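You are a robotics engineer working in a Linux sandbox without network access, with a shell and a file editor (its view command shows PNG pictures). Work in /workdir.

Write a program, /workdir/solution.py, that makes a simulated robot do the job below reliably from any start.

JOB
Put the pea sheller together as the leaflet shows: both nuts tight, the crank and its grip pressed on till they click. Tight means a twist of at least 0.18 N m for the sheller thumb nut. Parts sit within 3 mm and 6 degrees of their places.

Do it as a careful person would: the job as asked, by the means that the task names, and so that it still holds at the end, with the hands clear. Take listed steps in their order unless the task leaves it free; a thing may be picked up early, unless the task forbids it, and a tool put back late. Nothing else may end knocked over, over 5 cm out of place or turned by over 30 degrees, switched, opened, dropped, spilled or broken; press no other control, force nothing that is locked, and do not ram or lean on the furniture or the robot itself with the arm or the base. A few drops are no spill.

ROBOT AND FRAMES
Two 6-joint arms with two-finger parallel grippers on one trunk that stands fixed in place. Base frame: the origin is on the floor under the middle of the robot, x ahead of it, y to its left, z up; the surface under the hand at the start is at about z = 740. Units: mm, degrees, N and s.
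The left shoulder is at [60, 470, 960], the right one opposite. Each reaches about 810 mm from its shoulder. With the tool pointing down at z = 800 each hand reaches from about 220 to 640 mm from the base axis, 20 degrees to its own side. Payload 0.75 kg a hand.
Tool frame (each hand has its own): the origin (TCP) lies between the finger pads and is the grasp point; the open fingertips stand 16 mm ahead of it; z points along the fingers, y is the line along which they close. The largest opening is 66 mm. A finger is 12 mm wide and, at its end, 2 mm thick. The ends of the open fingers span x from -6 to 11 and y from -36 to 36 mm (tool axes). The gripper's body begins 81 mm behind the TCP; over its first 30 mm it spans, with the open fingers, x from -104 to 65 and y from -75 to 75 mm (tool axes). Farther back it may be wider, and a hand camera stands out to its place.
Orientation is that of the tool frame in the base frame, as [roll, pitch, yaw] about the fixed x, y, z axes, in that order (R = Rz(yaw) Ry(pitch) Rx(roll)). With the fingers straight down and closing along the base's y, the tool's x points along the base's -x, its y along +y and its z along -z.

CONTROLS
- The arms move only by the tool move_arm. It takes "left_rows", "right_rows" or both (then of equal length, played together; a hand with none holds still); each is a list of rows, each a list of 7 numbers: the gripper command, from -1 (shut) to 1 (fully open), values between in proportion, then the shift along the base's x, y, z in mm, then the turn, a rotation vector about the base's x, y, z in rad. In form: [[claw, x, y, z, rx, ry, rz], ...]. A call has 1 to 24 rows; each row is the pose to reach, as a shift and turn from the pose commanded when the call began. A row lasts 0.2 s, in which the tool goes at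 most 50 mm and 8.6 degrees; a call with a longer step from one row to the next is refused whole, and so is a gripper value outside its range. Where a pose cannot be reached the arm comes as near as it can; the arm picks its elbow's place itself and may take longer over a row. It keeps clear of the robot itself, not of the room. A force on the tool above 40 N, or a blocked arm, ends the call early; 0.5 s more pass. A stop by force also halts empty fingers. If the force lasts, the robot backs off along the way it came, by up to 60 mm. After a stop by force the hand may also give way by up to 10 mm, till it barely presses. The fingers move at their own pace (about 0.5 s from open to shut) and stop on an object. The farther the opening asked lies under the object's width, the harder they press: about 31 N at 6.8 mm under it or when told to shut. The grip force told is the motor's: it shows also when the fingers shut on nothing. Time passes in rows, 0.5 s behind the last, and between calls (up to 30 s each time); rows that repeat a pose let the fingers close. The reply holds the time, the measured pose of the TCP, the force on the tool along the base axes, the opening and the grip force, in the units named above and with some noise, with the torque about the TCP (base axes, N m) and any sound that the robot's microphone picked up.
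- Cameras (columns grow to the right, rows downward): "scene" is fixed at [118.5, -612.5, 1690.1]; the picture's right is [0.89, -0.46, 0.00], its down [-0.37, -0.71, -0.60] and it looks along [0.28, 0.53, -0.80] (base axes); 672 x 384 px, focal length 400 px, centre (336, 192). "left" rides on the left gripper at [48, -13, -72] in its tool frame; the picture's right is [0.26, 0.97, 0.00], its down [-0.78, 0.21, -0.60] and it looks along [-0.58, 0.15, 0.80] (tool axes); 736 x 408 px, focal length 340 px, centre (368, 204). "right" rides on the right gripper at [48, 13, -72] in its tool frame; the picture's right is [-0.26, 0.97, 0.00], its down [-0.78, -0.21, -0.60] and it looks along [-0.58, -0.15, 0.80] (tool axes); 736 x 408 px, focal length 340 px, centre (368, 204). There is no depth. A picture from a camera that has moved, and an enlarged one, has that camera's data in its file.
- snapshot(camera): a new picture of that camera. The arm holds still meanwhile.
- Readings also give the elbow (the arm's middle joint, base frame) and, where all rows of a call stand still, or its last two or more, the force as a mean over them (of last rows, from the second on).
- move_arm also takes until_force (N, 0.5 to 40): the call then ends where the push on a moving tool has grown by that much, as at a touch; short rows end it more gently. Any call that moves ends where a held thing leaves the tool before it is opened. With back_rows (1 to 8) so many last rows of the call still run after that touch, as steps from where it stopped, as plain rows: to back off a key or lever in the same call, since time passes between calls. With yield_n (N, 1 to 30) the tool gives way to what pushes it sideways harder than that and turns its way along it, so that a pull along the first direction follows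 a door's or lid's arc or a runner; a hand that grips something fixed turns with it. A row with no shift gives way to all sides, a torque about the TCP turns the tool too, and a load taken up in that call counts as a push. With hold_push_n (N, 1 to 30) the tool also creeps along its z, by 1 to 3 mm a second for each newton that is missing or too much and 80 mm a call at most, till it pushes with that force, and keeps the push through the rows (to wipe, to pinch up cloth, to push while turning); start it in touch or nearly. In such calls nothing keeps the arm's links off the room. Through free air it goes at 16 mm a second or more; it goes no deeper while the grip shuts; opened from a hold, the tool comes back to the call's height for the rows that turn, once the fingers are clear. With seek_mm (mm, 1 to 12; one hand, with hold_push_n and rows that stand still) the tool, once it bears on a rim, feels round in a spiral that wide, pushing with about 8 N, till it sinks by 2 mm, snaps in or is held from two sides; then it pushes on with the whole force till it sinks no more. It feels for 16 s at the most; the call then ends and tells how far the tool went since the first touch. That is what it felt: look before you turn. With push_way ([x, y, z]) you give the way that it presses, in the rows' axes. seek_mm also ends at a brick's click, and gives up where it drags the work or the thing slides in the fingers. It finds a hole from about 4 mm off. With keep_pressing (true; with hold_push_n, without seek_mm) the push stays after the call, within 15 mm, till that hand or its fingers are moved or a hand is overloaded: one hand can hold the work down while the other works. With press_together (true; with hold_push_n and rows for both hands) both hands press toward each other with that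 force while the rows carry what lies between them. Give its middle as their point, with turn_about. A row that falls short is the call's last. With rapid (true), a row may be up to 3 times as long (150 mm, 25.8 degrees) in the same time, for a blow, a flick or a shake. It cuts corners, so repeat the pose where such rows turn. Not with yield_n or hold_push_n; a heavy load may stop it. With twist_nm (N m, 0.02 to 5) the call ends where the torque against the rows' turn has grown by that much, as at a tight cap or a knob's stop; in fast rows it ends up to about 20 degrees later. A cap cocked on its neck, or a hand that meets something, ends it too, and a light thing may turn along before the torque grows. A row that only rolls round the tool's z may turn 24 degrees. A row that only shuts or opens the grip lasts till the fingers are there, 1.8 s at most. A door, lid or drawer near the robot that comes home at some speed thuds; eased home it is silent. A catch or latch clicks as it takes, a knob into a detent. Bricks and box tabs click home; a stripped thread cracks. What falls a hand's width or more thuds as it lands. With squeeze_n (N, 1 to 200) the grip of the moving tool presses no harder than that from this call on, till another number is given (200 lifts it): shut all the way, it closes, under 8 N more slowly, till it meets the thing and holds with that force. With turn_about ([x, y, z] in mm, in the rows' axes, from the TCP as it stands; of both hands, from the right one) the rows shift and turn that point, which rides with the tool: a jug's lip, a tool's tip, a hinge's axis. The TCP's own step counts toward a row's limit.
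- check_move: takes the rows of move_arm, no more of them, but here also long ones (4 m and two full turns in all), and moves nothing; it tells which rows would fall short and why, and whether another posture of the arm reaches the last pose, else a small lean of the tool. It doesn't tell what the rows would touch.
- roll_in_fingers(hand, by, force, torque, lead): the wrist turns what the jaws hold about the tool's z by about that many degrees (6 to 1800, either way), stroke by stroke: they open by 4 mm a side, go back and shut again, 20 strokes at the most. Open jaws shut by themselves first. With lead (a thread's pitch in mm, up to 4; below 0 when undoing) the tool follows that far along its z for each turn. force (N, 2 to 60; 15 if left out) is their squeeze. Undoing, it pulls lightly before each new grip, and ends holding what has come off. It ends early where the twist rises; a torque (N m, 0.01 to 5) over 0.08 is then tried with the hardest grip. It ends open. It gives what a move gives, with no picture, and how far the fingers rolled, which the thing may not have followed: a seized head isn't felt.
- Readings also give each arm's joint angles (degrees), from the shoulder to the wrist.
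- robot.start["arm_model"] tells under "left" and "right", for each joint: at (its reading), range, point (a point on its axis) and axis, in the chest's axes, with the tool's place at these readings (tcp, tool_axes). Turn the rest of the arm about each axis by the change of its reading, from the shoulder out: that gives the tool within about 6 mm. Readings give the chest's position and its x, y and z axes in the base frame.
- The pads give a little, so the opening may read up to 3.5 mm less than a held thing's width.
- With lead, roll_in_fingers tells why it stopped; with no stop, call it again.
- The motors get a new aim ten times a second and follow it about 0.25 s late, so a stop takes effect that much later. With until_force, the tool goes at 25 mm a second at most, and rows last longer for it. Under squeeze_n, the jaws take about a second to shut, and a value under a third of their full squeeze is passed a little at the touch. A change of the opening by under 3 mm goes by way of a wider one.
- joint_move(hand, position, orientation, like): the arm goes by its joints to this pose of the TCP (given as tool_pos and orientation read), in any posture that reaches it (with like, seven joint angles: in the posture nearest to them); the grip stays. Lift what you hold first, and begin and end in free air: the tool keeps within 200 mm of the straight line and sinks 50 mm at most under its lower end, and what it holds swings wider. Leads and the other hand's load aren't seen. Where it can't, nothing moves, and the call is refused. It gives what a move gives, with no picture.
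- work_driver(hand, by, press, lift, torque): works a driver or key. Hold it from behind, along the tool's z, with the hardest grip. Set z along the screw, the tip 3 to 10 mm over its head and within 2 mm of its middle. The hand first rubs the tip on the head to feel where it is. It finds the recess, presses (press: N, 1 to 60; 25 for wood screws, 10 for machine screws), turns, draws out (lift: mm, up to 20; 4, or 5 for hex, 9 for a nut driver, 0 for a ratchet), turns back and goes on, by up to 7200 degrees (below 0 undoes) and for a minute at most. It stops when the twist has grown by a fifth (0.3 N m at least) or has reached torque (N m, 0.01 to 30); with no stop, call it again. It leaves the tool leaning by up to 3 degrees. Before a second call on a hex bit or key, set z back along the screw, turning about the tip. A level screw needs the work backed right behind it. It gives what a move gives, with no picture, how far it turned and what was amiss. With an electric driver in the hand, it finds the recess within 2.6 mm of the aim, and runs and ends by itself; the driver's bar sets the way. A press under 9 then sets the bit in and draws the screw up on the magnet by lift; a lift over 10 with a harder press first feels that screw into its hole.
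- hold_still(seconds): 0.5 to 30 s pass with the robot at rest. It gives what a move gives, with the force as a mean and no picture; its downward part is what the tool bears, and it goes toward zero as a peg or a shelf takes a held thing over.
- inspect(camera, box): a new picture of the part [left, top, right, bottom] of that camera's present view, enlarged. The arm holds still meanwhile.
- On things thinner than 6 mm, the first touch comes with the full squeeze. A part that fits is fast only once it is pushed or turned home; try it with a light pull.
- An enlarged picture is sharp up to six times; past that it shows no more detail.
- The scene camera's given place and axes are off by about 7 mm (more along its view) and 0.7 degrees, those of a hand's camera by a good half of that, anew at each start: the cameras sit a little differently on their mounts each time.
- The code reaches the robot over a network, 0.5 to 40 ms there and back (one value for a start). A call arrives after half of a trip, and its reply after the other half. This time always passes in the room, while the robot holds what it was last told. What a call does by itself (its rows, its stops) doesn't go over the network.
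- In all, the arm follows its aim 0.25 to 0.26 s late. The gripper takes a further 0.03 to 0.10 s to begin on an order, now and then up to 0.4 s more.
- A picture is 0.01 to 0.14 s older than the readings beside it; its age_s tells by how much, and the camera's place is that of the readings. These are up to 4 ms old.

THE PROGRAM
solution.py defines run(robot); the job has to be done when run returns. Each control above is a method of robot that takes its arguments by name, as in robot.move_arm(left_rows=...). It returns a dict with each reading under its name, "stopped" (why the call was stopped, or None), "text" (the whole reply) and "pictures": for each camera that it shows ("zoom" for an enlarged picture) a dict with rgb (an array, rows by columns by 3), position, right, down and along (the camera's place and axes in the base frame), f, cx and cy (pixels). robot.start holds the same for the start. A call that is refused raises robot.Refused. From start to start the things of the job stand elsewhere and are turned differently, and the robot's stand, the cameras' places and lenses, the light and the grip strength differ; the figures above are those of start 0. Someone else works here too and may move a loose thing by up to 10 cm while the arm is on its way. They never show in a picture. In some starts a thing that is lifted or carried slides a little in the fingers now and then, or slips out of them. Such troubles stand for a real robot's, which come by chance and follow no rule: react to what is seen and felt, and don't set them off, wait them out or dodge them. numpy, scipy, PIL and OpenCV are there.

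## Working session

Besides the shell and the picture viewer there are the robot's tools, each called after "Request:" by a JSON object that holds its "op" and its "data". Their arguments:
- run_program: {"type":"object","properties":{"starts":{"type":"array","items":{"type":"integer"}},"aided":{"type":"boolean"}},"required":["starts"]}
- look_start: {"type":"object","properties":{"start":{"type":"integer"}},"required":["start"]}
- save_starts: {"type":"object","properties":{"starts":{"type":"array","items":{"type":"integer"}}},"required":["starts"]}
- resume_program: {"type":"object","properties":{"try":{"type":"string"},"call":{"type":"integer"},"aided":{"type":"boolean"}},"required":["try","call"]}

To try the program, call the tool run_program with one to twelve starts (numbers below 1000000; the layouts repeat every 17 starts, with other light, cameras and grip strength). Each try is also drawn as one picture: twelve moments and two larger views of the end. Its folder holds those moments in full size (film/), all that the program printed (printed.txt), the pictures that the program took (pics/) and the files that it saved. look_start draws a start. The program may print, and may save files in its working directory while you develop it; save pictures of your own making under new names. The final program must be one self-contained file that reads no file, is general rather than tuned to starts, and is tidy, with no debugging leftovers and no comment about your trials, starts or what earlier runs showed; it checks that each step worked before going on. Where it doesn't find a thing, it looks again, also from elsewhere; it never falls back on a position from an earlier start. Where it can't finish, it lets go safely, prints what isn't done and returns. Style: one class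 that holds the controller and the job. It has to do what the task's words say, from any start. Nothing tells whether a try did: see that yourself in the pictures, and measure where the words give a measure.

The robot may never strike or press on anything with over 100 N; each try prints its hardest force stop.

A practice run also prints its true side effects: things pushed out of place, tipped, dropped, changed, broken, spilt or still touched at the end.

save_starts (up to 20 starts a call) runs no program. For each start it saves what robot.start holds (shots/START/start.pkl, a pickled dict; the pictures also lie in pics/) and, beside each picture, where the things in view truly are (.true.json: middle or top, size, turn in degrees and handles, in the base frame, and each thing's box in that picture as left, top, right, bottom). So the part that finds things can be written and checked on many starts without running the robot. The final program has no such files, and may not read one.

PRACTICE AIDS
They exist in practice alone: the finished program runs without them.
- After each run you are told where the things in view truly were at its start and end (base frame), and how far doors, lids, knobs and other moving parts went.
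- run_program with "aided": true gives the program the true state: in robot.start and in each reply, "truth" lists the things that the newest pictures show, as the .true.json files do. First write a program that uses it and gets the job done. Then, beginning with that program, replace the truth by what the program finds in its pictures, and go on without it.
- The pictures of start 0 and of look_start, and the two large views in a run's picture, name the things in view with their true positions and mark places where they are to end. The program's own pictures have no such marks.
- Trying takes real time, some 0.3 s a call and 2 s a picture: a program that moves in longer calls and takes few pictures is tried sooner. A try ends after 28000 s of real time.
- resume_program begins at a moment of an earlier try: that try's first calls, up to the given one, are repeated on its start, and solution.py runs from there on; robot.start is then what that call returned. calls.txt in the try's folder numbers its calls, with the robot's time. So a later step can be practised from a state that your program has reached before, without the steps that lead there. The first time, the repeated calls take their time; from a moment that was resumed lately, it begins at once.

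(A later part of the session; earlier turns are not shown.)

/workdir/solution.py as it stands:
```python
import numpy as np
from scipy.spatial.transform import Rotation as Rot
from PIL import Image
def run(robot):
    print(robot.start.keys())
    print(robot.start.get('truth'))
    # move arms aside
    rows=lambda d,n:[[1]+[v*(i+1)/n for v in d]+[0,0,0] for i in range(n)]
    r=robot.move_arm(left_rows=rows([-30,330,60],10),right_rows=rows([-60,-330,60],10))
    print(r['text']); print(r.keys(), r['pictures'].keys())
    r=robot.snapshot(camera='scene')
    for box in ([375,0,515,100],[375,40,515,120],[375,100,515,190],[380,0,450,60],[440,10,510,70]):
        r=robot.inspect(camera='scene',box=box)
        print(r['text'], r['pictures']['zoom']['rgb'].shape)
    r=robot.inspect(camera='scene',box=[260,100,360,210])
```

Request:
{"op": "run_program", "data": {"starts": [1], "aided": true}}

```text
start 1: the program ran to its end; ended at 3 s after 8 calls; force stops 0; side effects: none; picture: runs/003_start1/film.png
truly, at the start (base frame, mm): sheller frame middle [465.0, 137.0, 822.0], turned -75.0 degrees; bronze bearing fork middle [317.0, 511.0, 773.0], turned 15.0 degrees; black pressure block middle [495.0, 296.0, 761.0], turned 162.0 degrees; roller spring middle [288.0, 637.0, 749.0], turned -60.0 degrees; tin pod guide middle [495.0, -130.0, 763.0], turned -90.0 degrees; bronze bearing fork middle [275.0, 527.0, 764.0], turned 174.0 degrees; black pressure block middle [382.0, 330.0, 761.0], turned -171.0 degrees; roller spring middle [372.0, 399.0, 758.0], turned 140.0 degrees; tin pod guide middle [565.0, -130.0, 763.0], turned -90.0 degrees; white pea catcher middle [307.0, -169.0, 764.0], turned 80.0 degrees; yellow hull catcher middle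 [304.0, -62.0, 764.0], turned 172.0 degrees; green drive roller middle [565.0, 428.0, 766.0], turned -160.0 degrees; cream top roller middle [500.0, 440.0, 766.0], turned 129.0 degrees; blue bridge plate middle [480.0, -308.0, 761.0], turned 153.0 degrees; sheller thumb nut middle [447.0, 487.0, 757.0], turned -25.0 degrees; sheller thumb nut middle [689.0, 390.0, 748.0], turned -142.0 degrees
truly, at the end (base frame, mm): sheller frame middle [465.0, 137.0, 822.0], turned -75.0 degrees; bronze bearing fork middle [317.0, 511.0, 773.0], turned 15.0 degrees; black pressure block middle [495.0, 296.0, 761.0], turned 162.0 degrees; roller spring middle [288.0, 637.0, 749.0], turned -60.0 degrees; tin pod guide middle [495.0, -130.0, 763.0], turned -90.0 degrees; bronze bearing fork middle [275.0, 527.0, 764.0], turned 174.0 degrees; black pressure block middle [382.0, 330.0, 761.0], turned -171.0 degrees; roller spring middle [372.0, 399.0, 758.0], turned 140.0 degrees; tin pod guide middle [565.0, -130.0, 763.0], turned -90.0 degrees; white pea catcher middle [307.0, -169.0, 764.0], turned 80.0 degrees; yellow hull catcher middle [304.0, -62.0, 764.0], turned 172.0 degrees; green drive roller middle [565.0, 428.0, 766.0], turned -160.0 degrees; cream top roller middle [500.0, 440.0, 766.0], turned 129.0 degrees; blue bridge plate middle [480.0, -308.0, 761.0], turned 153.0 degrees; sheller thumb nut middle [447.0, 487.0, 757.0], turned -25.0 degrees; sheller thumb nut middle [689.0, 390.0, 748.0], turned -142.0 degrees
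: 'yellow hull catcher', 'centre': [304.0, -62.0, 764.0], 'size': [85.0, 58.0, 30.0], 'yaw': 172.0, 'tilt': 0, 'foot_top_z': [749.0, 779.0]}, {'name': 'green drive roller', 'centre': [565.0, 428.0, 766.0], 'size': [30.0, 30.0, 176.0], 'yaw': -160.0, 'tilt': 90, 'foot_top_z': [751.0, 781.0]}, {'name': 'cream top roller', 'centre': [500.0, 440.0, 766.0], 'size': [30.0, 30.0, 152.0], 'yaw': 129.0, 'tilt': 90, 'foot_top_z': [751.0, 781.0]}, {'name': 'blue bridge plate', 'centre': [480.0, -308.0, 761.0], 'size': [148.0, 55.0, 24.0], 'yaw': 153.0, 'tilt': 0, 'foot_top_z': [749.0, 773.0]}, {'name': 'sheller thumb nut', 'centre': [447.0, 487.0, 757.0], 'size': [26.0, 26.0, 17.0], 'yaw': -25.0, 'tilt': 0, 'foot_top_z': [749.0, 766.0]}, {'name': 'sheller thumb nut', 'centre': [689.0, 390.0, 748.0], 'size': [26.0, 26.0, 17.0], 'yaw': -142.0, 'tilt': 0, 'foot_top_z': [740.0, 757.0]}]
t: 2.6
left_tool_pos: [281.4, 506.3, 1163.2]
left_orientation: [-179.4, -1.3, 179.9]
left_contact_force: [0.1, 0.7, -2.8]
left_moment: [0.01, -0.08, 0.01]
left_width: 66.3
left_finger_force: 0.1
left_joint angles: [-9.6, -21.2, 0.0, 91.4, 0.3, 111.2, -9.6]
left_elbow: [4.3, 462.6, 1261.7]
right_tool_pos: [265.7, -478.5, 1083.1]
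right_orientation: [179.6, -0.8, -179.7]
right_contact_force: [2.2, -0.7, 0.9]
right_moment: [0.01, -0.13, -0.02]
right_width: 66.0
right_finger_force: 0.1
right_joint angles: [-2.6, -28.3, 0.0, 112.5, 0.3, 96.7, -2.9]
right_elbow: [-30.4, -467.3, 1253.0]
left joints allow a turn about the tool's z of: [160.0, -180.0]
right joints allow a turn about the tool's z of: [170.0, -170.0]
chest position: [-0.0, -0.1, 960.0]
chest axes: [[1.0, 0.0, 0.0], [0.0, 1.0, 0.0], [0.0, 0.0, 1.0]]
dict_keys(['stopped', 'text', 't', 'left_tool_pos', 'left_orientation', 'left_contact_force', 'left_moment', 'left_width', 'left_finger_force', 'left_joint angles', 'left_elbow', 'right_tool_pos', 'right_orientation', 'right_contact_force', 'right_moment', 'right_width', 'right_finger_force', 'right_joint angles', 'right_elbow', "left joints allow a turn about the tool's z of", "right joints allow a turn about the tool's z of", 'chest position', 'chest axes', 'truth', 'pictures']) dict_keys([])
3.84 times; it has an f, cx and cy of its own (384, 672, 3)
4.80 times; it has an f, cx and cy of its own (384, 672, 3)
4.27 times; it has an f, cx and cy of its own (384, 672, 3)
6.40 times; it has an f, cx and cy of its own (384, 672, 3)
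6.40 times; it has an f, cx and cy of its own (384, 672, 3)
```

```bash
cd /workdir; ls -R runs/003_start1; cat runs/003_start1/calls.txt
```

```text
runs/003_start1:
calls.txt
film
film.png
pics
printed.txt
solution.py

runs/003_start1/film:
00_0s.png
01_0s.png
02_0s.png
03_3s.png
04_3s.png
05_3s.png
06_3s.png
07_3s.png
08_3s.png
09_3s.png
10_3s.png
11_3s.png

runs/003_start1/pics:
000_left.json
000_left.png
000_right.json
000_right.png
000_scene.json
000_scene.png
002_scene.json
002_scene.png
003_zoom.json
003_zoom.png
004_zoom.json
004_zoom.png
005_zoom.json
005_zoom.png
006_zoom.json
006_zoom.png
007_zoom.json
007_zoom.png
008_zoom.json
008_zoom.png
1 2.6 s move_arm
2 2.6 s snapshot
3 2.6 s inspect
4 2.6 s inspect
5 2.7 s inspect
6 2.7 s inspect
7 2.7 s inspect
8 2.8 s inspect
```

View /workdir/runs/003_start1/film.png

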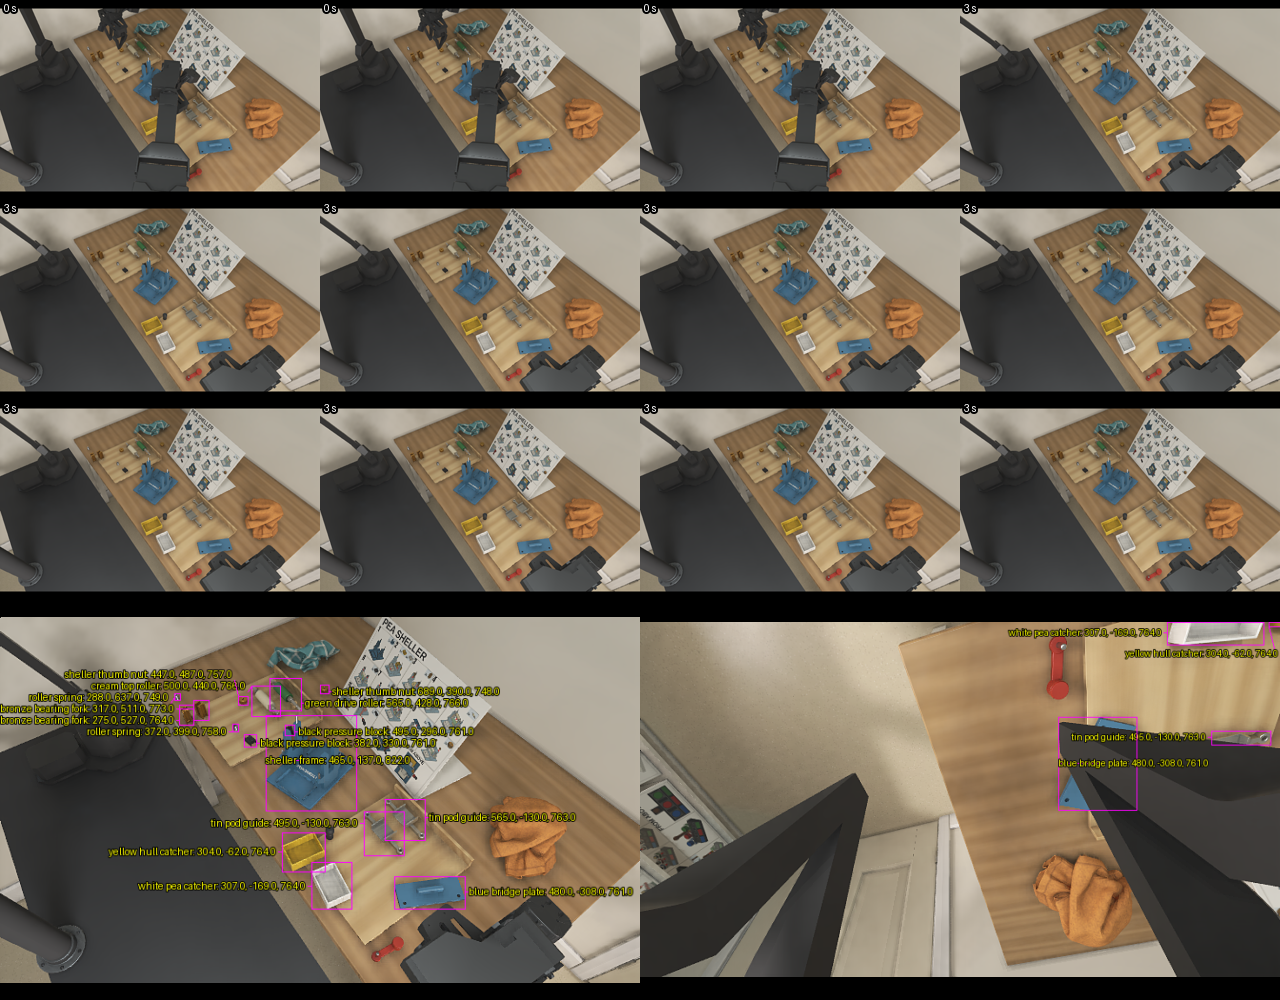

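View /workdir/runs/003_start1/pics/004_zoom.png

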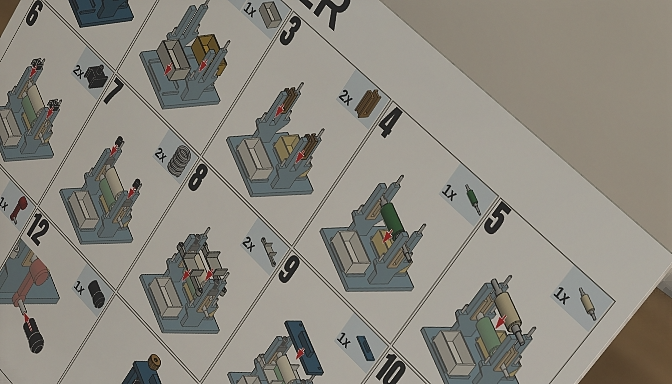

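View /workdir/runs/003_start1/pics/008_zoom.png

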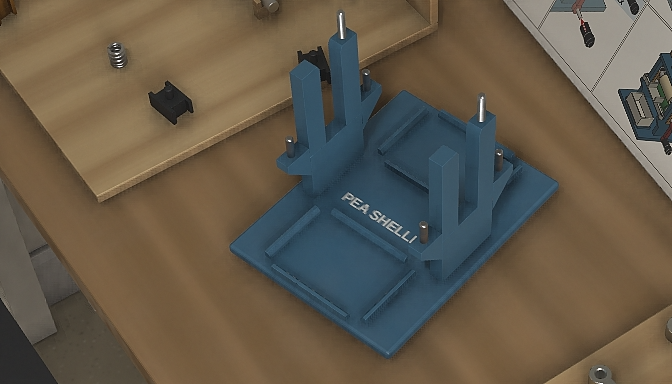

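```bash
cd /workdir; python3 -V; pip list 2>/dev/null | head -50; which gcc g++ cc; mkdir -p dev; cat > dev/lib0.py <<'E'
import numpy as np, pickle
from scipy.spatial.transform import Rotation as Rot
from PIL import Image
def RPY(o): return Rot.from_euler('xyz',o,degrees=True).as_matrix()
def rv(R): return Rot.from_matrix(R).as_rotvec()
def Rv(v): return Rot.from_rotvec(v).as_matrix()
def Rz(d): return Rv([0,0,np.radians(d)])
def Ry(d): return Rv([0,np.radians(d),0])
def Rx(d): return Rv([np.radians(d),0,0])
DOWN=np.diag([-1.,1,-1])
CAM={'left':(np.array([48,-13,-72.]),np.array([[0.26,0.97,0],[-0.78,0.21,-0.60],[-0.58,0.15,0.80]]).T),
     'right':(np.array([48,13,-72.]),np.array([[-0.26,0.97,0],[-0.78,-0.21,-0.60],[-0.58,-0.15,0.80]]).T)}
class B:
    def __init__(s,robot):
        s.r=robot; s.last=robot.start; s.grip={'left':1,'right':1}
        s.cmd={h:s.pose(h) for h in ('left','right')}
    def pose(s,h): return np.array(s.last[h+'_tool_pos']),RPY(s.last[h+'_orientation'])
    def go(s,h,p,R=None,g=None,step=40,rstep=7,hold=0,**kw):
        p0,R0=s.cmd[h]; p=np.array(p,float)
        if R is None: R=R0
        if g is not None: s.grip[h]=g
        d=p-p0; w=rv(R@R0.T)
        n=max(1,int(np.ceil(max(np.linalg.norm(d)/step,np.degrees(np.linalg.norm(w))/rstep))))
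        k=0
        while k<n:
            m=min(24-hold,n-k)
            rows=[[s.grip[h]]+list(d*(i+1)/n)+list(w*(i+1)/n) for i in range(m)]
            rows+=[rows[-1]]*hold
            s.last=s.r.move_arm(**{h+'_rows':rows},**kw); k+=m
            if s.last['stopped']:
                print('STOP',s.last['stopped']); s.cmd[h]=s.pose(h); return False
        s.cmd[h]=(p,R); return True
    def snap(s,c): return s.r.snapshot(camera=c)['pictures'][c]
    def zoom(s,c,box): return s.r.inspect(camera=c,box=[int(v) for v in box])['pictures']['zoom']
E
cat > dev/e1.py <<'E'
def run(robot):
    b=B(robot)
    b.go('left',[280,500,1160]); 
    b.go('right',[400,-60,1080],g=1)
    b.go('right',[560,60,1020],Rz(20)@Ry(-25)@DOWN)
    print(b.last['text'])
    b.snap('right')
    b.go('right',[560,60,1020],Rz(20)@Ry(-50)@DOWN)
    b.snap('right')
    for y in (0,100,200):
      for x in (150,300,450):
        b.zoom('right',[x,y,x+184,y+102])
E
cat dev/lib0.py dev/e1.py > solution.py
```

```text
Python 3.13.15which: no gcc in (/usr/local/sbin:/usr/local/bin:/usr/sbin:/usr/bin:/sbin:/bin)
which: no g++ in (/usr/local/sbin:/usr/local/bin:/usr/sbin:/usr/bin:/sbin:/bin)
which: no cc in (/usr/local/sbin:/usr/local/bin:/usr/sbin:/usr/bin:/sbin:/bin)
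```

Request:
{"op": "run_program", "data": {"starts": [1], "aided": true}}

```text
start 1: the program ran to its end; ended at 6 s after 15 calls; force stops 0; side effects: none; picture: runs/004_start1/film.png
truly, at the start (base frame, mm): sheller frame middle [465.0, 137.0, 822.0], turned -75.0 degrees; bronze bearing fork middle [317.0, 511.0, 773.0], turned 15.0 degrees; black pressure block middle [495.0, 296.0, 761.0], turned 162.0 degrees; roller spring middle [288.0, 637.0, 749.0], turned -60.0 degrees; tin pod guide middle [495.0, -130.0, 763.0], turned -90.0 degrees; bronze bearing fork middle [275.0, 527.0, 764.0], turned 174.0 degrees; black pressure block middle [382.0, 330.0, 761.0], turned -171.0 degrees; roller spring middle [372.0, 399.0, 758.0], turned 140.0 degrees; tin pod guide middle [565.0, -130.0, 763.0], turned -90.0 degrees; white pea catcher middle [307.0, -169.0, 764.0], turned 80.0 degrees; yellow hull catcher middle [304.0, -62.0, 764.0], turned 172.0 degrees; green drive roller middle [565.0, 428.0, 766.0], turned -160.0 degrees; cream top roller middle [500.0, 440.0, 766.0], turned 129.0 degrees; blue bridge plate middle [480.0, -308.0, 761.0], turned 153.0 degrees; sheller thumb nut middle [447.0, 487.0, 757.0], turned -25.0 degrees; sheller thumb nut middle [689.0, 390.0, 748.0], turned -142.0 degrees
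truly, at the end (base frame, mm): sheller frame middle [465.0, 137.0, 822.0], turned -75.0 degrees; bronze bearing fork middle [317.0, 511.0, 773.0], turned 15.0 degrees; black pressure block middle [495.0, 296.0, 761.0], turned 162.0 degrees; roller spring middle [288.0, 637.0, 749.0], turned -60.0 degrees; tin pod guide middle [495.0, -130.0, 763.0], turned -90.0 degrees; bronze bearing fork middle [275.0, 527.0, 764.0], turned 174.0 degrees; black pressure block middle [382.0, 330.0, 761.0], turned -171.0 degrees; roller spring middle [372.0, 399.0, 758.0], turned 140.0 degrees; tin pod guide middle [565.0, -130.0, 763.0], turned -90.0 degrees; white pea catcher middle [307.0, -169.0, 764.0], turned 80.0 degrees; yellow hull catcher middle [304.0, -62.0, 764.0], turned 172.0 degrees; green drive roller middle [565.0, 428.0, 766.0], turned -160.0 degrees; cream top roller middle [500.0, 440.0, 766.0], turned 129.0 degrees; blue bridge plate middle [480.0, -308.0, 761.0], turned 153.0 degrees; sheller thumb nut middle [447.0, 487.0, 757.0], turned -25.0 degrees; sheller thumb nut middle [689.0, 390.0, 748.0], turned -142.0 degrees
t: 4.5
left_tool_pos: [282.3, 502.2, 1162.0]
left_orientation: [-179.5, -0.9, 180.0]
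left_contact_force: [-0.7, 0.4, -2.1]
left_moment: [0.03, -0.07, 0.02]
left_width: 66.3
left_finger_force: 0.1
left_joint angles: [-8.5, -21.5, 0.0, 91.9, 0.4, 110.7, -8.4]
left_elbow: [2.3, 463.6, 1261.7]
right_tool_pos: [391.4, -70.3, 1072.1]
right_orientation: [-179.9, 0.2, -179.7]
right_contact_force: [-0.4, -0.3, 1.3]
right_moment: [-0.09, 0.04, -0.02]
right_width: 66.0
right_finger_force: 0.0
right_joint angles: [50.4, 46.3, 0.0, 14.2, -0.3, 119.5, 49.9]
right_elbow: [224.5, -272.7, 1123.1]
right hand out of reach, approached as far as the arm can: row 1 (row 1: the arm is stretched; short by 32.0 mm and 5.0 degrees)
right joints allow a turn about the tool's z of: [120.0, -220.0]
chest position: [-0.0, -0.1, 960.0]
chest axes: [[1.0, 0.0, 0.0], [0.0, 1.0, 0.0], [0.0, 0.0, 1.0]]
```

```bash
cd /workdir; ls runs/004_start1/pics; cat > dev/mont.py <<'E'
import sys
from PIL import Image, ImageDraw
out=sys.argv[1]; nc=int(sys.argv[2]); sc=float(sys.argv[3]); fs=sys.argv[4:]
ims=[Image.open(f).convert('RGB') for f in fs]
ims=[i.resize((int(i.width*sc),int(i.height*sc)),Image.LANCZOS) for i in ims]
w=max(i.width for i in ims); h=max(i.height for i in ims)
M=Image.new('RGB',(w*nc,h*((len(ims)+nc-1)//nc)))
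for k,i in enumerate(ims):
    ImageDraw.Draw(i).text((2,2),fs[k].split('/')[-1],fill=(255,255,0))
    M.paste(i,(k%nc*w,k//nc*h))
M.save(out)
E
mkdir -p v; python3 dev/mont.py v/a.png 2 1 runs/004_start1/pics/00[4-6]_right.png
```

```text
000_left.json
000_left.png
000_right.json
000_right.png
000_scene.json
000_scene.png
004_right.json
004_right.png
007_right.json
007_right.png
008_zoom.json
008_zoom.png
009_zoom.json
009_zoom.png
010_zoom.json
010_zoom.png
011_zoom.json
011_zoom.png
012_zoom.json
012_zoom.png
013_zoom.json
013_zoom.png
014_zoom.json
014_zoom.png
015_zoom.json
015_zoom.png
016_zoom.json
016_zoom.png
```

View /workdir/v/a.png

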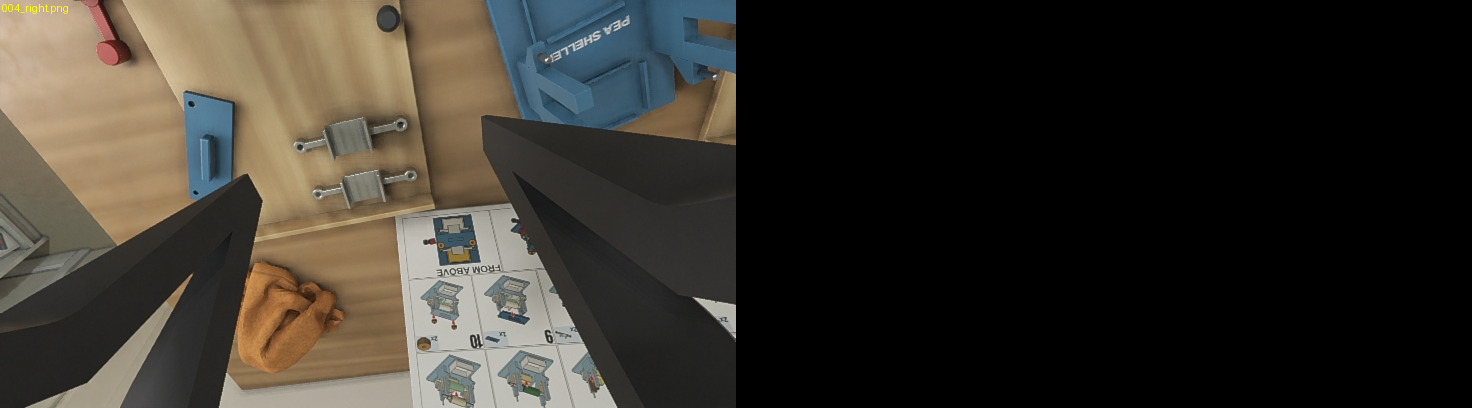

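```bash
cd /workdir; python3 dev/mont.py v/a.png 2 1 runs/004_start1/pics/007_right.png runs/004_start1/pics/0{09,12,15}_zoom.png; cat runs/004_start1/pics/012_zoom.json
```

```text
{"position": [320.5, -63.1, 1106.6], "right": [0.2009, 0.9562, 0.2127], "down": [0.4982, -0.2867, 0.8182], "along": [0.8435, -0.0585, -0.534], "f": 1360.7, "cx": 272.0, "cy": 416.0, "age_s": 0.038}
```

View /workdir/v/a.png

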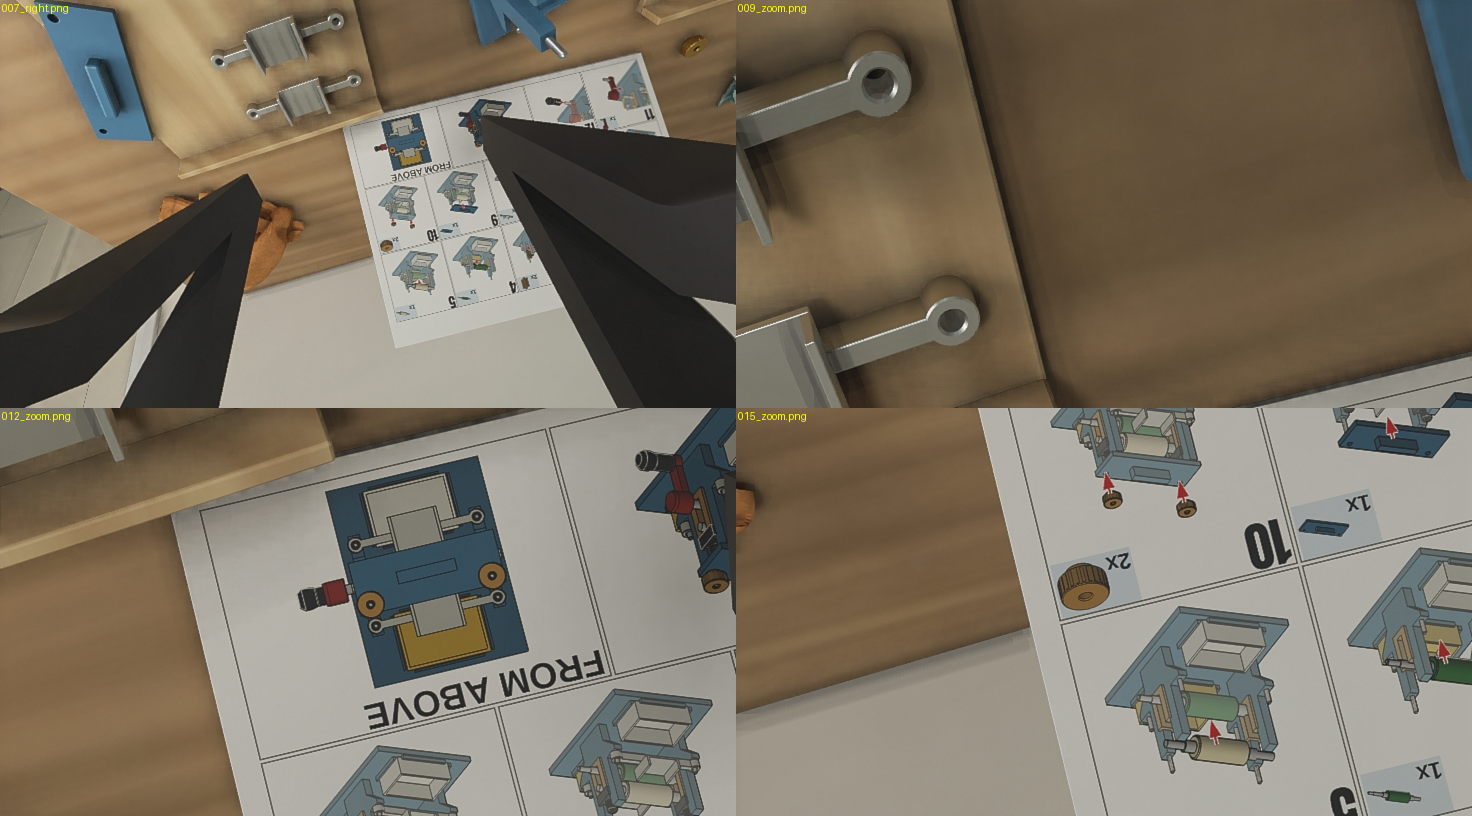

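```bash
cd /workdir; cat > dev/kin.py <<'E'
import numpy as np, pickle
from scipy.spatial.transform import Rotation as Rot
def Rv(v): return Rot.from_rotvec(v).as_matrix()
def fk(m,q):
    R=np.eye(3); t=np.zeros(3)
    for i in range(7):
        a=np.array(m['axis'][i]); 
        if not a.any(): continue
        p=np.array(m['point'][i]); Ri=Rv(a/np.linalg.norm(a)*np.radians(q[i]-m['at'][i]))
        t=R@(p-Ri@p)+t; R=R@Ri
    return R@np.array(m['tcp'])+t+[0,0,960], R@np.array(m['tool_axes']).T
if __name__=='__main__':
    np.set_printoptions(precision=2,suppress=True)
    for s in (0,1,2):
        st=pickle.load(open(f'shots/{s}/start.pkl','rb'))
        for h in ('left','right'):
            m=st['arm_model'][h]
            print(h,fk(m,m['at'])[0],st[h+'_tool_pos'])
            p,R=fk(m,[0]*7); print(' zero',p,R.ravel())
            p,R=fk(m,[0,0,0,90,0,0,0]); print(' e90',p,R.ravel())
            p,R=fk(m,[0,0,0,90,0,90,0]); print(' e90 w90',p,R.ravel())
E
python3 dev/kin.py
```

```text
left [ 328.9  130.7 1026. ] [329.0, 130.6, 1025.9]
 zero [ 119.45  469.93 1759.77] [ 1.  0. -0. -0.  1.  0.  0. -0.  1.]
 e90 [ 619.41  469.97 1260.12] [ 0. -0.  1. -0.  1.  0. -1. -0.  0.]
 e90 w90 [ 419.72  469.96 1060.18] [-1. -0.  0. -0.  1.  0. -0.  0. -1.]
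right [ 397.6 -230.  1005.9] [397.7, -229.9, 1005.9]
 zero [ 119.59 -470.03 1759.74] [ 1. -0. -0.  0.  1. -0.  0.  0.  1.]
 e90 [ 619.3  -470.01 1259.99] [ 0.  0.  1.  0.  1. -0. -1.  0.  0.]
 e90 w90 [ 419.62 -470.02 1060.24] [-1.  0.  0.  0.  1. -0. -0. -0. -1.]
left [ 308.4  173.8 1103.6] [308.5, 173.7, 1103.6]
 zero [ 119.43  469.94 1759.61] [ 1.  0. -0. -0.  1. -0.  0.  0.  1.]
 e90 [ 619.25  469.95 1260.13] [ 0.  0.  1. -0.  1. -0. -1. -0.  0.]
 e90 w90 [ 419.69  469.95 1060.27] [-1. -0.  0. -0.  1. -0. -0. -0. -1.]
right [ 320.9 -149.8 1020.3] [321.0, -149.7, 1020.5]
 zero [ 119.45 -470.1  1759.72] [ 1. -0. -0.  0.  1. -0.  0.  0.  1.]
 e90 [ 619.24 -470.05 1260.14] [ 0. -0.  1.  0.  1.  0. -1.  0.  0.]
 e90 w90 [ 419.66 -470.07 1060.29] [-1.  0.  0.  0.  1. -0. -0. -0. -1.]
left [344.7  80.8 973.7] [344.8, 80.8, 973.7]
 zero [ 119.29  469.99 1759.8 ] [ 1.  0. -0. -0.  1. -0.  0.  0.  1.]
 e90 [ 619.32  469.95 1260.18] [ 0.  0.  1. -0.  1. -0. -1. -0.  0.]
 e90 w90 [ 419.69  469.98 1060.17] [-1. -0.  0. -0.  1.  0. -0.  0. -1.]
right [ 351.2 -228.  1029.9] [351.1, -227.9, 1029.9]
 zero [ 119.51 -470.01 1759.69] [ 1. -0. -0.  0.  1.  0.  0. -0.  1.]
 e90 [ 619.29 -470.05 1260.03] [ 0.  0.  1.  0.  1. -0. -1.  0.  0.]
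 e90 w90 [ 419.64 -470.05 1060.27] [-1.  0.  0.  0.  1. -0. -0. -0. -1.]
```

```bash
cd /workdir; cat >> dev/lib0.py <<'E'
SGN={'left':-1,'right':1}
SH={'left':np.array([60,470,960.]),'right':np.array([60,-470,960.])}
LU=np.hypot(59.5,300); AU=np.degrees(np.arctan2(59.5,300))
def ik(h,p,R):
    s=SGN[h]; w=np.array(p)-R[:,2]*199.8-SH[h]
    a=np.degrees(np.arctan2(w[1],w[0])); r=np.hypot(w[0],w[1]); d=np.linalg.norm(w)
    if d>LU+300: return None,d
    e=np.degrees(np.arccos((d*d-LU*LU-9e4)/(2*LU*300)))
    b=np.degrees(np.arccos((d*d+LU*LU-9e4)/(2*LU*d)))
    q2=np.degrees(np.arctan2(r,w[2]))-b-AU; q4=e+AU
    M=(Rz(a)@Ry(q2+q4)).T@R
    q5,q6,q7=Rot.from_matrix(M).as_euler('ZYZ',degrees=True)
    return np.array([s*a,q2,q4,s*q5,q6,s*q7]),d
def orth(M):
    u,_,v=np.linalg.svd(M); return u@v
def project(pic,P):
    d=np.array(P)-pic['position']; z=d@np.array(pic['along'])
    return np.stack([pic['cx']+pic['f']*(d@np.array(pic['right']))/z,pic['cy']+pic['f']*(d@np.array(pic['down']))/z],-1)
E
cat > dev/e1.py <<'E'
def run(robot):
    b=B(robot)
    b.go('right',[280,-480,1080]); 
    b.go('left',[400,250,1080],g=1)
    for y in (330,200,90):
        b.go('left',[520,y,1060],Rz(-20)@Ry(-30)@DOWN)
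        print(b.last['left_tool_pos'],b.last['left_joint angles'],ik('left',*b.pose('left')))
        b.snap('left')
E
cat dev/lib0.py dev/e1.py > solution.py
```

```text
(no output)
```

Request:
{"op": "run_program", "data": {"starts": [1]}}

```text
start 1: the program ran to its end; ended at 8 s after 8 calls; force stops 0; side effects: none; picture: runs/005_start1/film.png
truly, at the start (base frame, mm): sheller frame middle [465.0, 137.0, 822.0], turned -75.0 degrees; bronze bearing fork middle [317.0, 511.0, 773.0], turned 15.0 degrees; black pressure block middle [495.0, 296.0, 761.0], turned 162.0 degrees; roller spring middle [288.0, 637.0, 749.0], turned -60.0 degrees; tin pod guide middle [495.0, -130.0, 763.0], turned -90.0 degrees; bronze bearing fork middle [275.0, 527.0, 764.0], turned 174.0 degrees; black pressure block middle [382.0, 330.0, 761.0], turned -171.0 degrees; roller spring middle [372.0, 399.0, 758.0], turned 140.0 degrees; tin pod guide middle [565.0, -130.0, 763.0], turned -90.0 degrees; white pea catcher middle [307.0, -169.0, 764.0], turned 80.0 degrees; yellow hull catcher middle [304.0, -62.0, 764.0], turned 172.0 degrees; green drive roller middle [565.0, 428.0, 766.0], turned -160.0 degrees; cream top roller middle [500.0, 440.0, 766.0], turned 129.0 degrees; blue bridge plate middle [480.0, -308.0, 761.0], turned 153.0 degrees; sheller thumb nut middle [447.0, 487.0, 757.0], turned -25.0 degrees; sheller thumb nut middle [689.0, 390.0, 748.0], turned -142.0 degrees
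truly, at the end (base frame, mm): sheller frame middle [465.0, 137.0, 822.0], turned -75.0 degrees; bronze bearing fork middle [317.0, 511.0, 773.0], turned 15.0 degrees; black pressure block middle [495.0, 296.0, 761.0], turned 162.0 degrees; roller spring middle [288.0, 637.0, 749.0], turned -60.0 degrees; tin pod guide middle [495.0, -130.0, 763.0], turned -90.0 degrees; bronze bearing fork middle [275.0, 527.0, 764.0], turned 174.0 degrees; black pressure block middle [382.0, 330.0, 761.0], turned -171.0 degrees; roller spring middle [372.0, 399.0, 758.0], turned 140.0 degrees; tin pod guide middle [565.0, -130.0, 763.0], turned -90.0 degrees; white pea catcher middle [307.0, -169.0, 764.0], turned 80.0 degrees; yellow hull catcher middle [304.0, -62.0, 764.0], turned 172.0 degrees; green drive roller middle [565.0, 428.0, 766.0], turned -160.0 degrees; cream top roller middle [500.0, 440.0, 766.0], turned 129.0 degrees; blue bridge plate middle [480.0, -308.0, 761.0], turned 153.0 degrees; sheller thumb nut middle [447.0, 487.0, 757.0], turned -25.0 degrees; sheller thumb nut middle [689.0, 390.0, 748.0], turned -142.0 degrees
[521.1, 330.4, 1050.5] [15.6, 5.8, 0.0, 89.1, 3.4, 57.2, -5.8] (array([15.66761827,  5.73135499, 89.2072808 ,  3.37877571, 57.12829545,
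       -5.66096183]), np.float64(470.87912942974384))
[519.6, 203.3, 1060.7] [32.0, 14.7, 0.0, 75.4, -5.8, 60.7, 13.2] (array([32.04023737, 14.69643791, 75.4667367 , -5.849283  , 60.65600858,
       13.26859413]), np.float64(513.095985100466))
[518.4, 92.2, 1059.2] [43.0, 30.7, 0.0, 50.6, -11.0, 71.2, 23.5] (array([ 42.98056165,  30.75423712,  50.51630584, -11.01064485,
        71.18722834,  23.52133894]), np.float64(570.5683627048115))
```

```bash
cd /workdir; python3 dev/mont.py v/a.png 2 1 runs/005_start1/pics/00[1-9]_left.png
```

```text
(no output)
```

View /workdir/v/a.png

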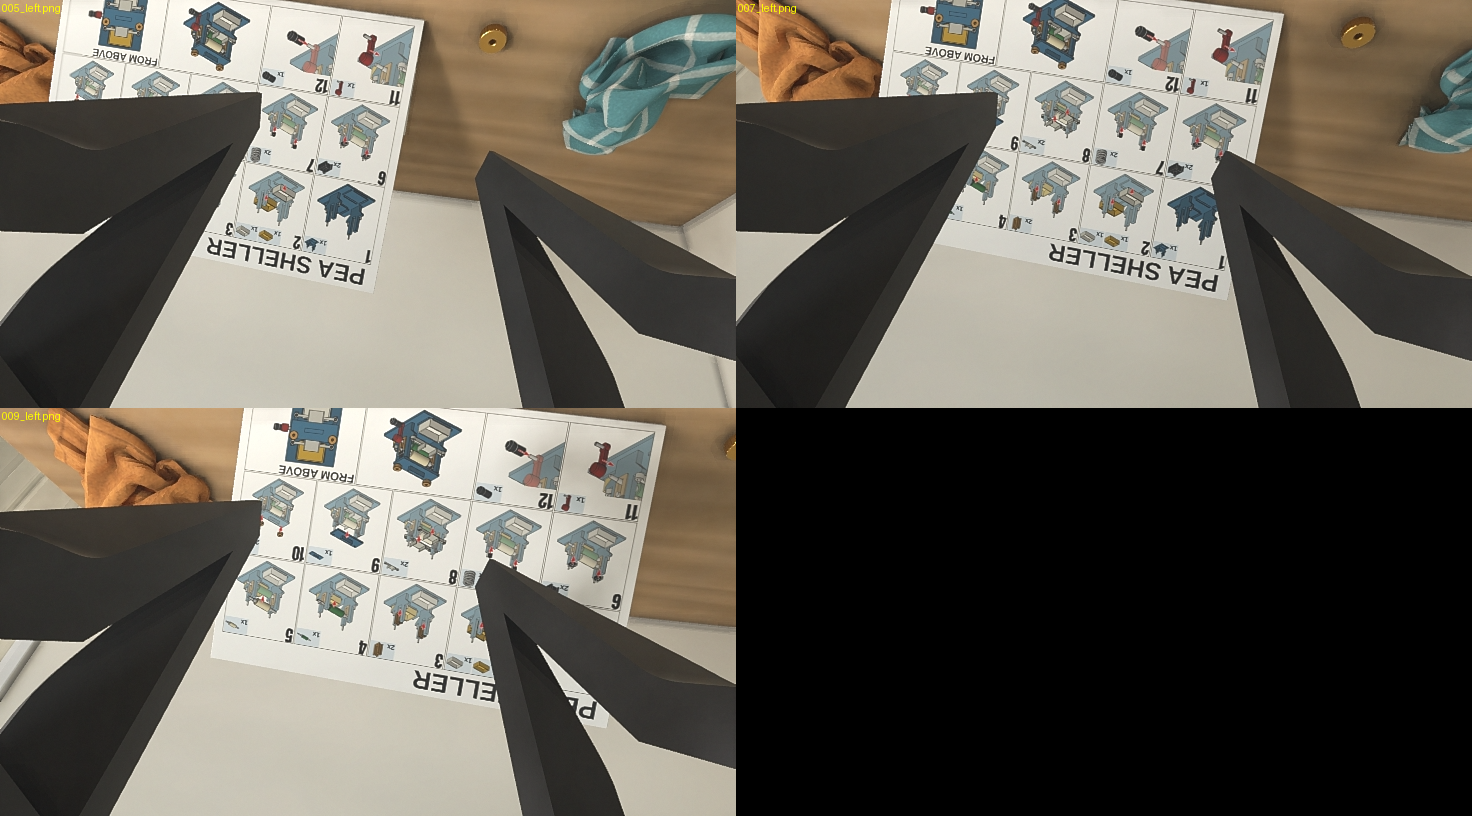

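```bash
cd /workdir; cat > dev/e1.py <<'E'
def run(robot):
    b=B(robot)
    b.go('right',[280,-480,1080]); 
    b.go('left',[400,250,1080],g=1)
    def z(cs):
        for k,(x,y) in cs.items():
            p=b.zoom('left',[x-75,y-42,x+75,y+42]); Image.fromarray(p['rgb'][::-1,::-1][:,130:-130]).save('leaf_%02d.png'%k)
    b.go('left',[520,330,1060],Rz(-20)@Ry(-30)@DOWN)
    z({1:(345,212),2:(275,197),6:(360,133)})
    b.go('left',[520,200,1060],Rz(-20)@Ry(-30)@DOWN)
    z({3:(308,190),7:(398,120),11:(500,52),12:(418,48),13:(322,42)})
    b.go('left',[520,90,1060],Rz(-20)@Ry(-30)@DOWN)
    z({4:(338,196),5:(262,183),8:(428,120),9:(348,110),10:(285,100),14:(305,42)})
E
cat dev/lib0.py dev/e1.py > solution.py
```

```text
(no output)
```

Request:
{"op": "run_program", "data": {"starts": [1]}}

```text
start 1: the program ran to its end; ended at 10 s after 19 calls; force stops 0; side effects: none; picture: runs/006_start1/film.png
truly, at the start (base frame, mm): sheller frame middle [465.0, 137.0, 822.0], turned -75.0 degrees; bronze bearing fork middle [317.0, 511.0, 773.0], turned 15.0 degrees; black pressure block middle [495.0, 296.0, 761.0], turned 162.0 degrees; roller spring middle [288.0, 637.0, 749.0], turned -60.0 degrees; tin pod guide middle [495.0, -130.0, 763.0], turned -90.0 degrees; bronze bearing fork middle [275.0, 527.0, 764.0], turned 174.0 degrees; black pressure block middle [382.0, 330.0, 761.0], turned -171.0 degrees; roller spring middle [372.0, 399.0, 758.0], turned 140.0 degrees; tin pod guide middle [565.0, -130.0, 763.0], turned -90.0 degrees; white pea catcher middle [307.0, -169.0, 764.0], turned 80.0 degrees; yellow hull catcher middle [304.0, -62.0, 764.0], turned 172.0 degrees; green drive roller middle [565.0, 428.0, 766.0], turned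 -160.0 degrees; cream top roller middle [500.0, 440.0, 766.0], turned 129.0 degrees; blue bridge plate middle [480.0, -308.0, 761.0], turned 153.0 degrees; sheller thumb nut middle [447.0, 487.0, 757.0], turned -25.0 degrees; sheller thumb nut middle [689.0, 390.0, 748.0], turned -142.0 degrees
truly, at the end (base frame, mm): sheller frame middle [465.0, 137.0, 822.0], turned -75.0 degrees; bronze bearing fork middle [317.0, 511.0, 773.0], turned 15.0 degrees; black pressure block middle [495.0, 296.0, 761.0], turned 162.0 degrees; roller spring middle [288.0, 637.0, 749.0], turned -60.0 degrees; tin pod guide middle [495.0, -130.0, 763.0], turned -90.0 degrees; bronze bearing fork middle [275.0, 527.0, 764.0], turned 174.0 degrees; black pressure block middle [382.0, 330.0, 761.0], turned -171.0 degrees; roller spring middle [372.0, 399.0, 758.0], turned 140.0 degrees; tin pod guide middle [565.0, -130.0, 763.0], turned -90.0 degrees; white pea catcher middle [307.0, -169.0, 764.0], turned 80.0 degrees; yellow hull catcher middle [304.0, -62.0, 764.0], turned 172.0 degrees; green drive roller middle [565.0, 428.0, 766.0], turned -160.0 degrees; cream top roller middle [500.0, 440.0, 766.0], turned 129.0 degrees; blue bridge plate middle [480.0, -308.0, 761.0], turned 153.0 degrees; sheller thumb nut middle [447.0, 487.0, 757.0], turned -25.0 degrees; sheller thumb nut middle [689.0, 390.0, 748.0], turned -142.0 degrees
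```

```bash
cd /workdir; ls runs/006_start1; python3 dev/mont.py v/a.png 3 1.3 $(find runs/006_start1 -name 'leaf_0[1-6].png'|sort); python3 dev/mont.py v/b.png 3 1.3 $(find runs/006_start1 -name 'leaf_0[7-9].png' -o -name 'leaf_1[0-2].png'|sort);python3 dev/mont.py v/c.png 2 1.8 $(find runs/006_start1 -name 'leaf_1[34].png'|sort)
```

```text
calls.txt
film
film.png
leaf_01.png
leaf_02.png
leaf_03.png
leaf_04.png
leaf_05.png
leaf_06.png
leaf_07.png
leaf_08.png
leaf_09.png
leaf_10.png
leaf_11.png
leaf_12.png
leaf_13.png
leaf_14.png
pics
printed.txt
solution.py
```

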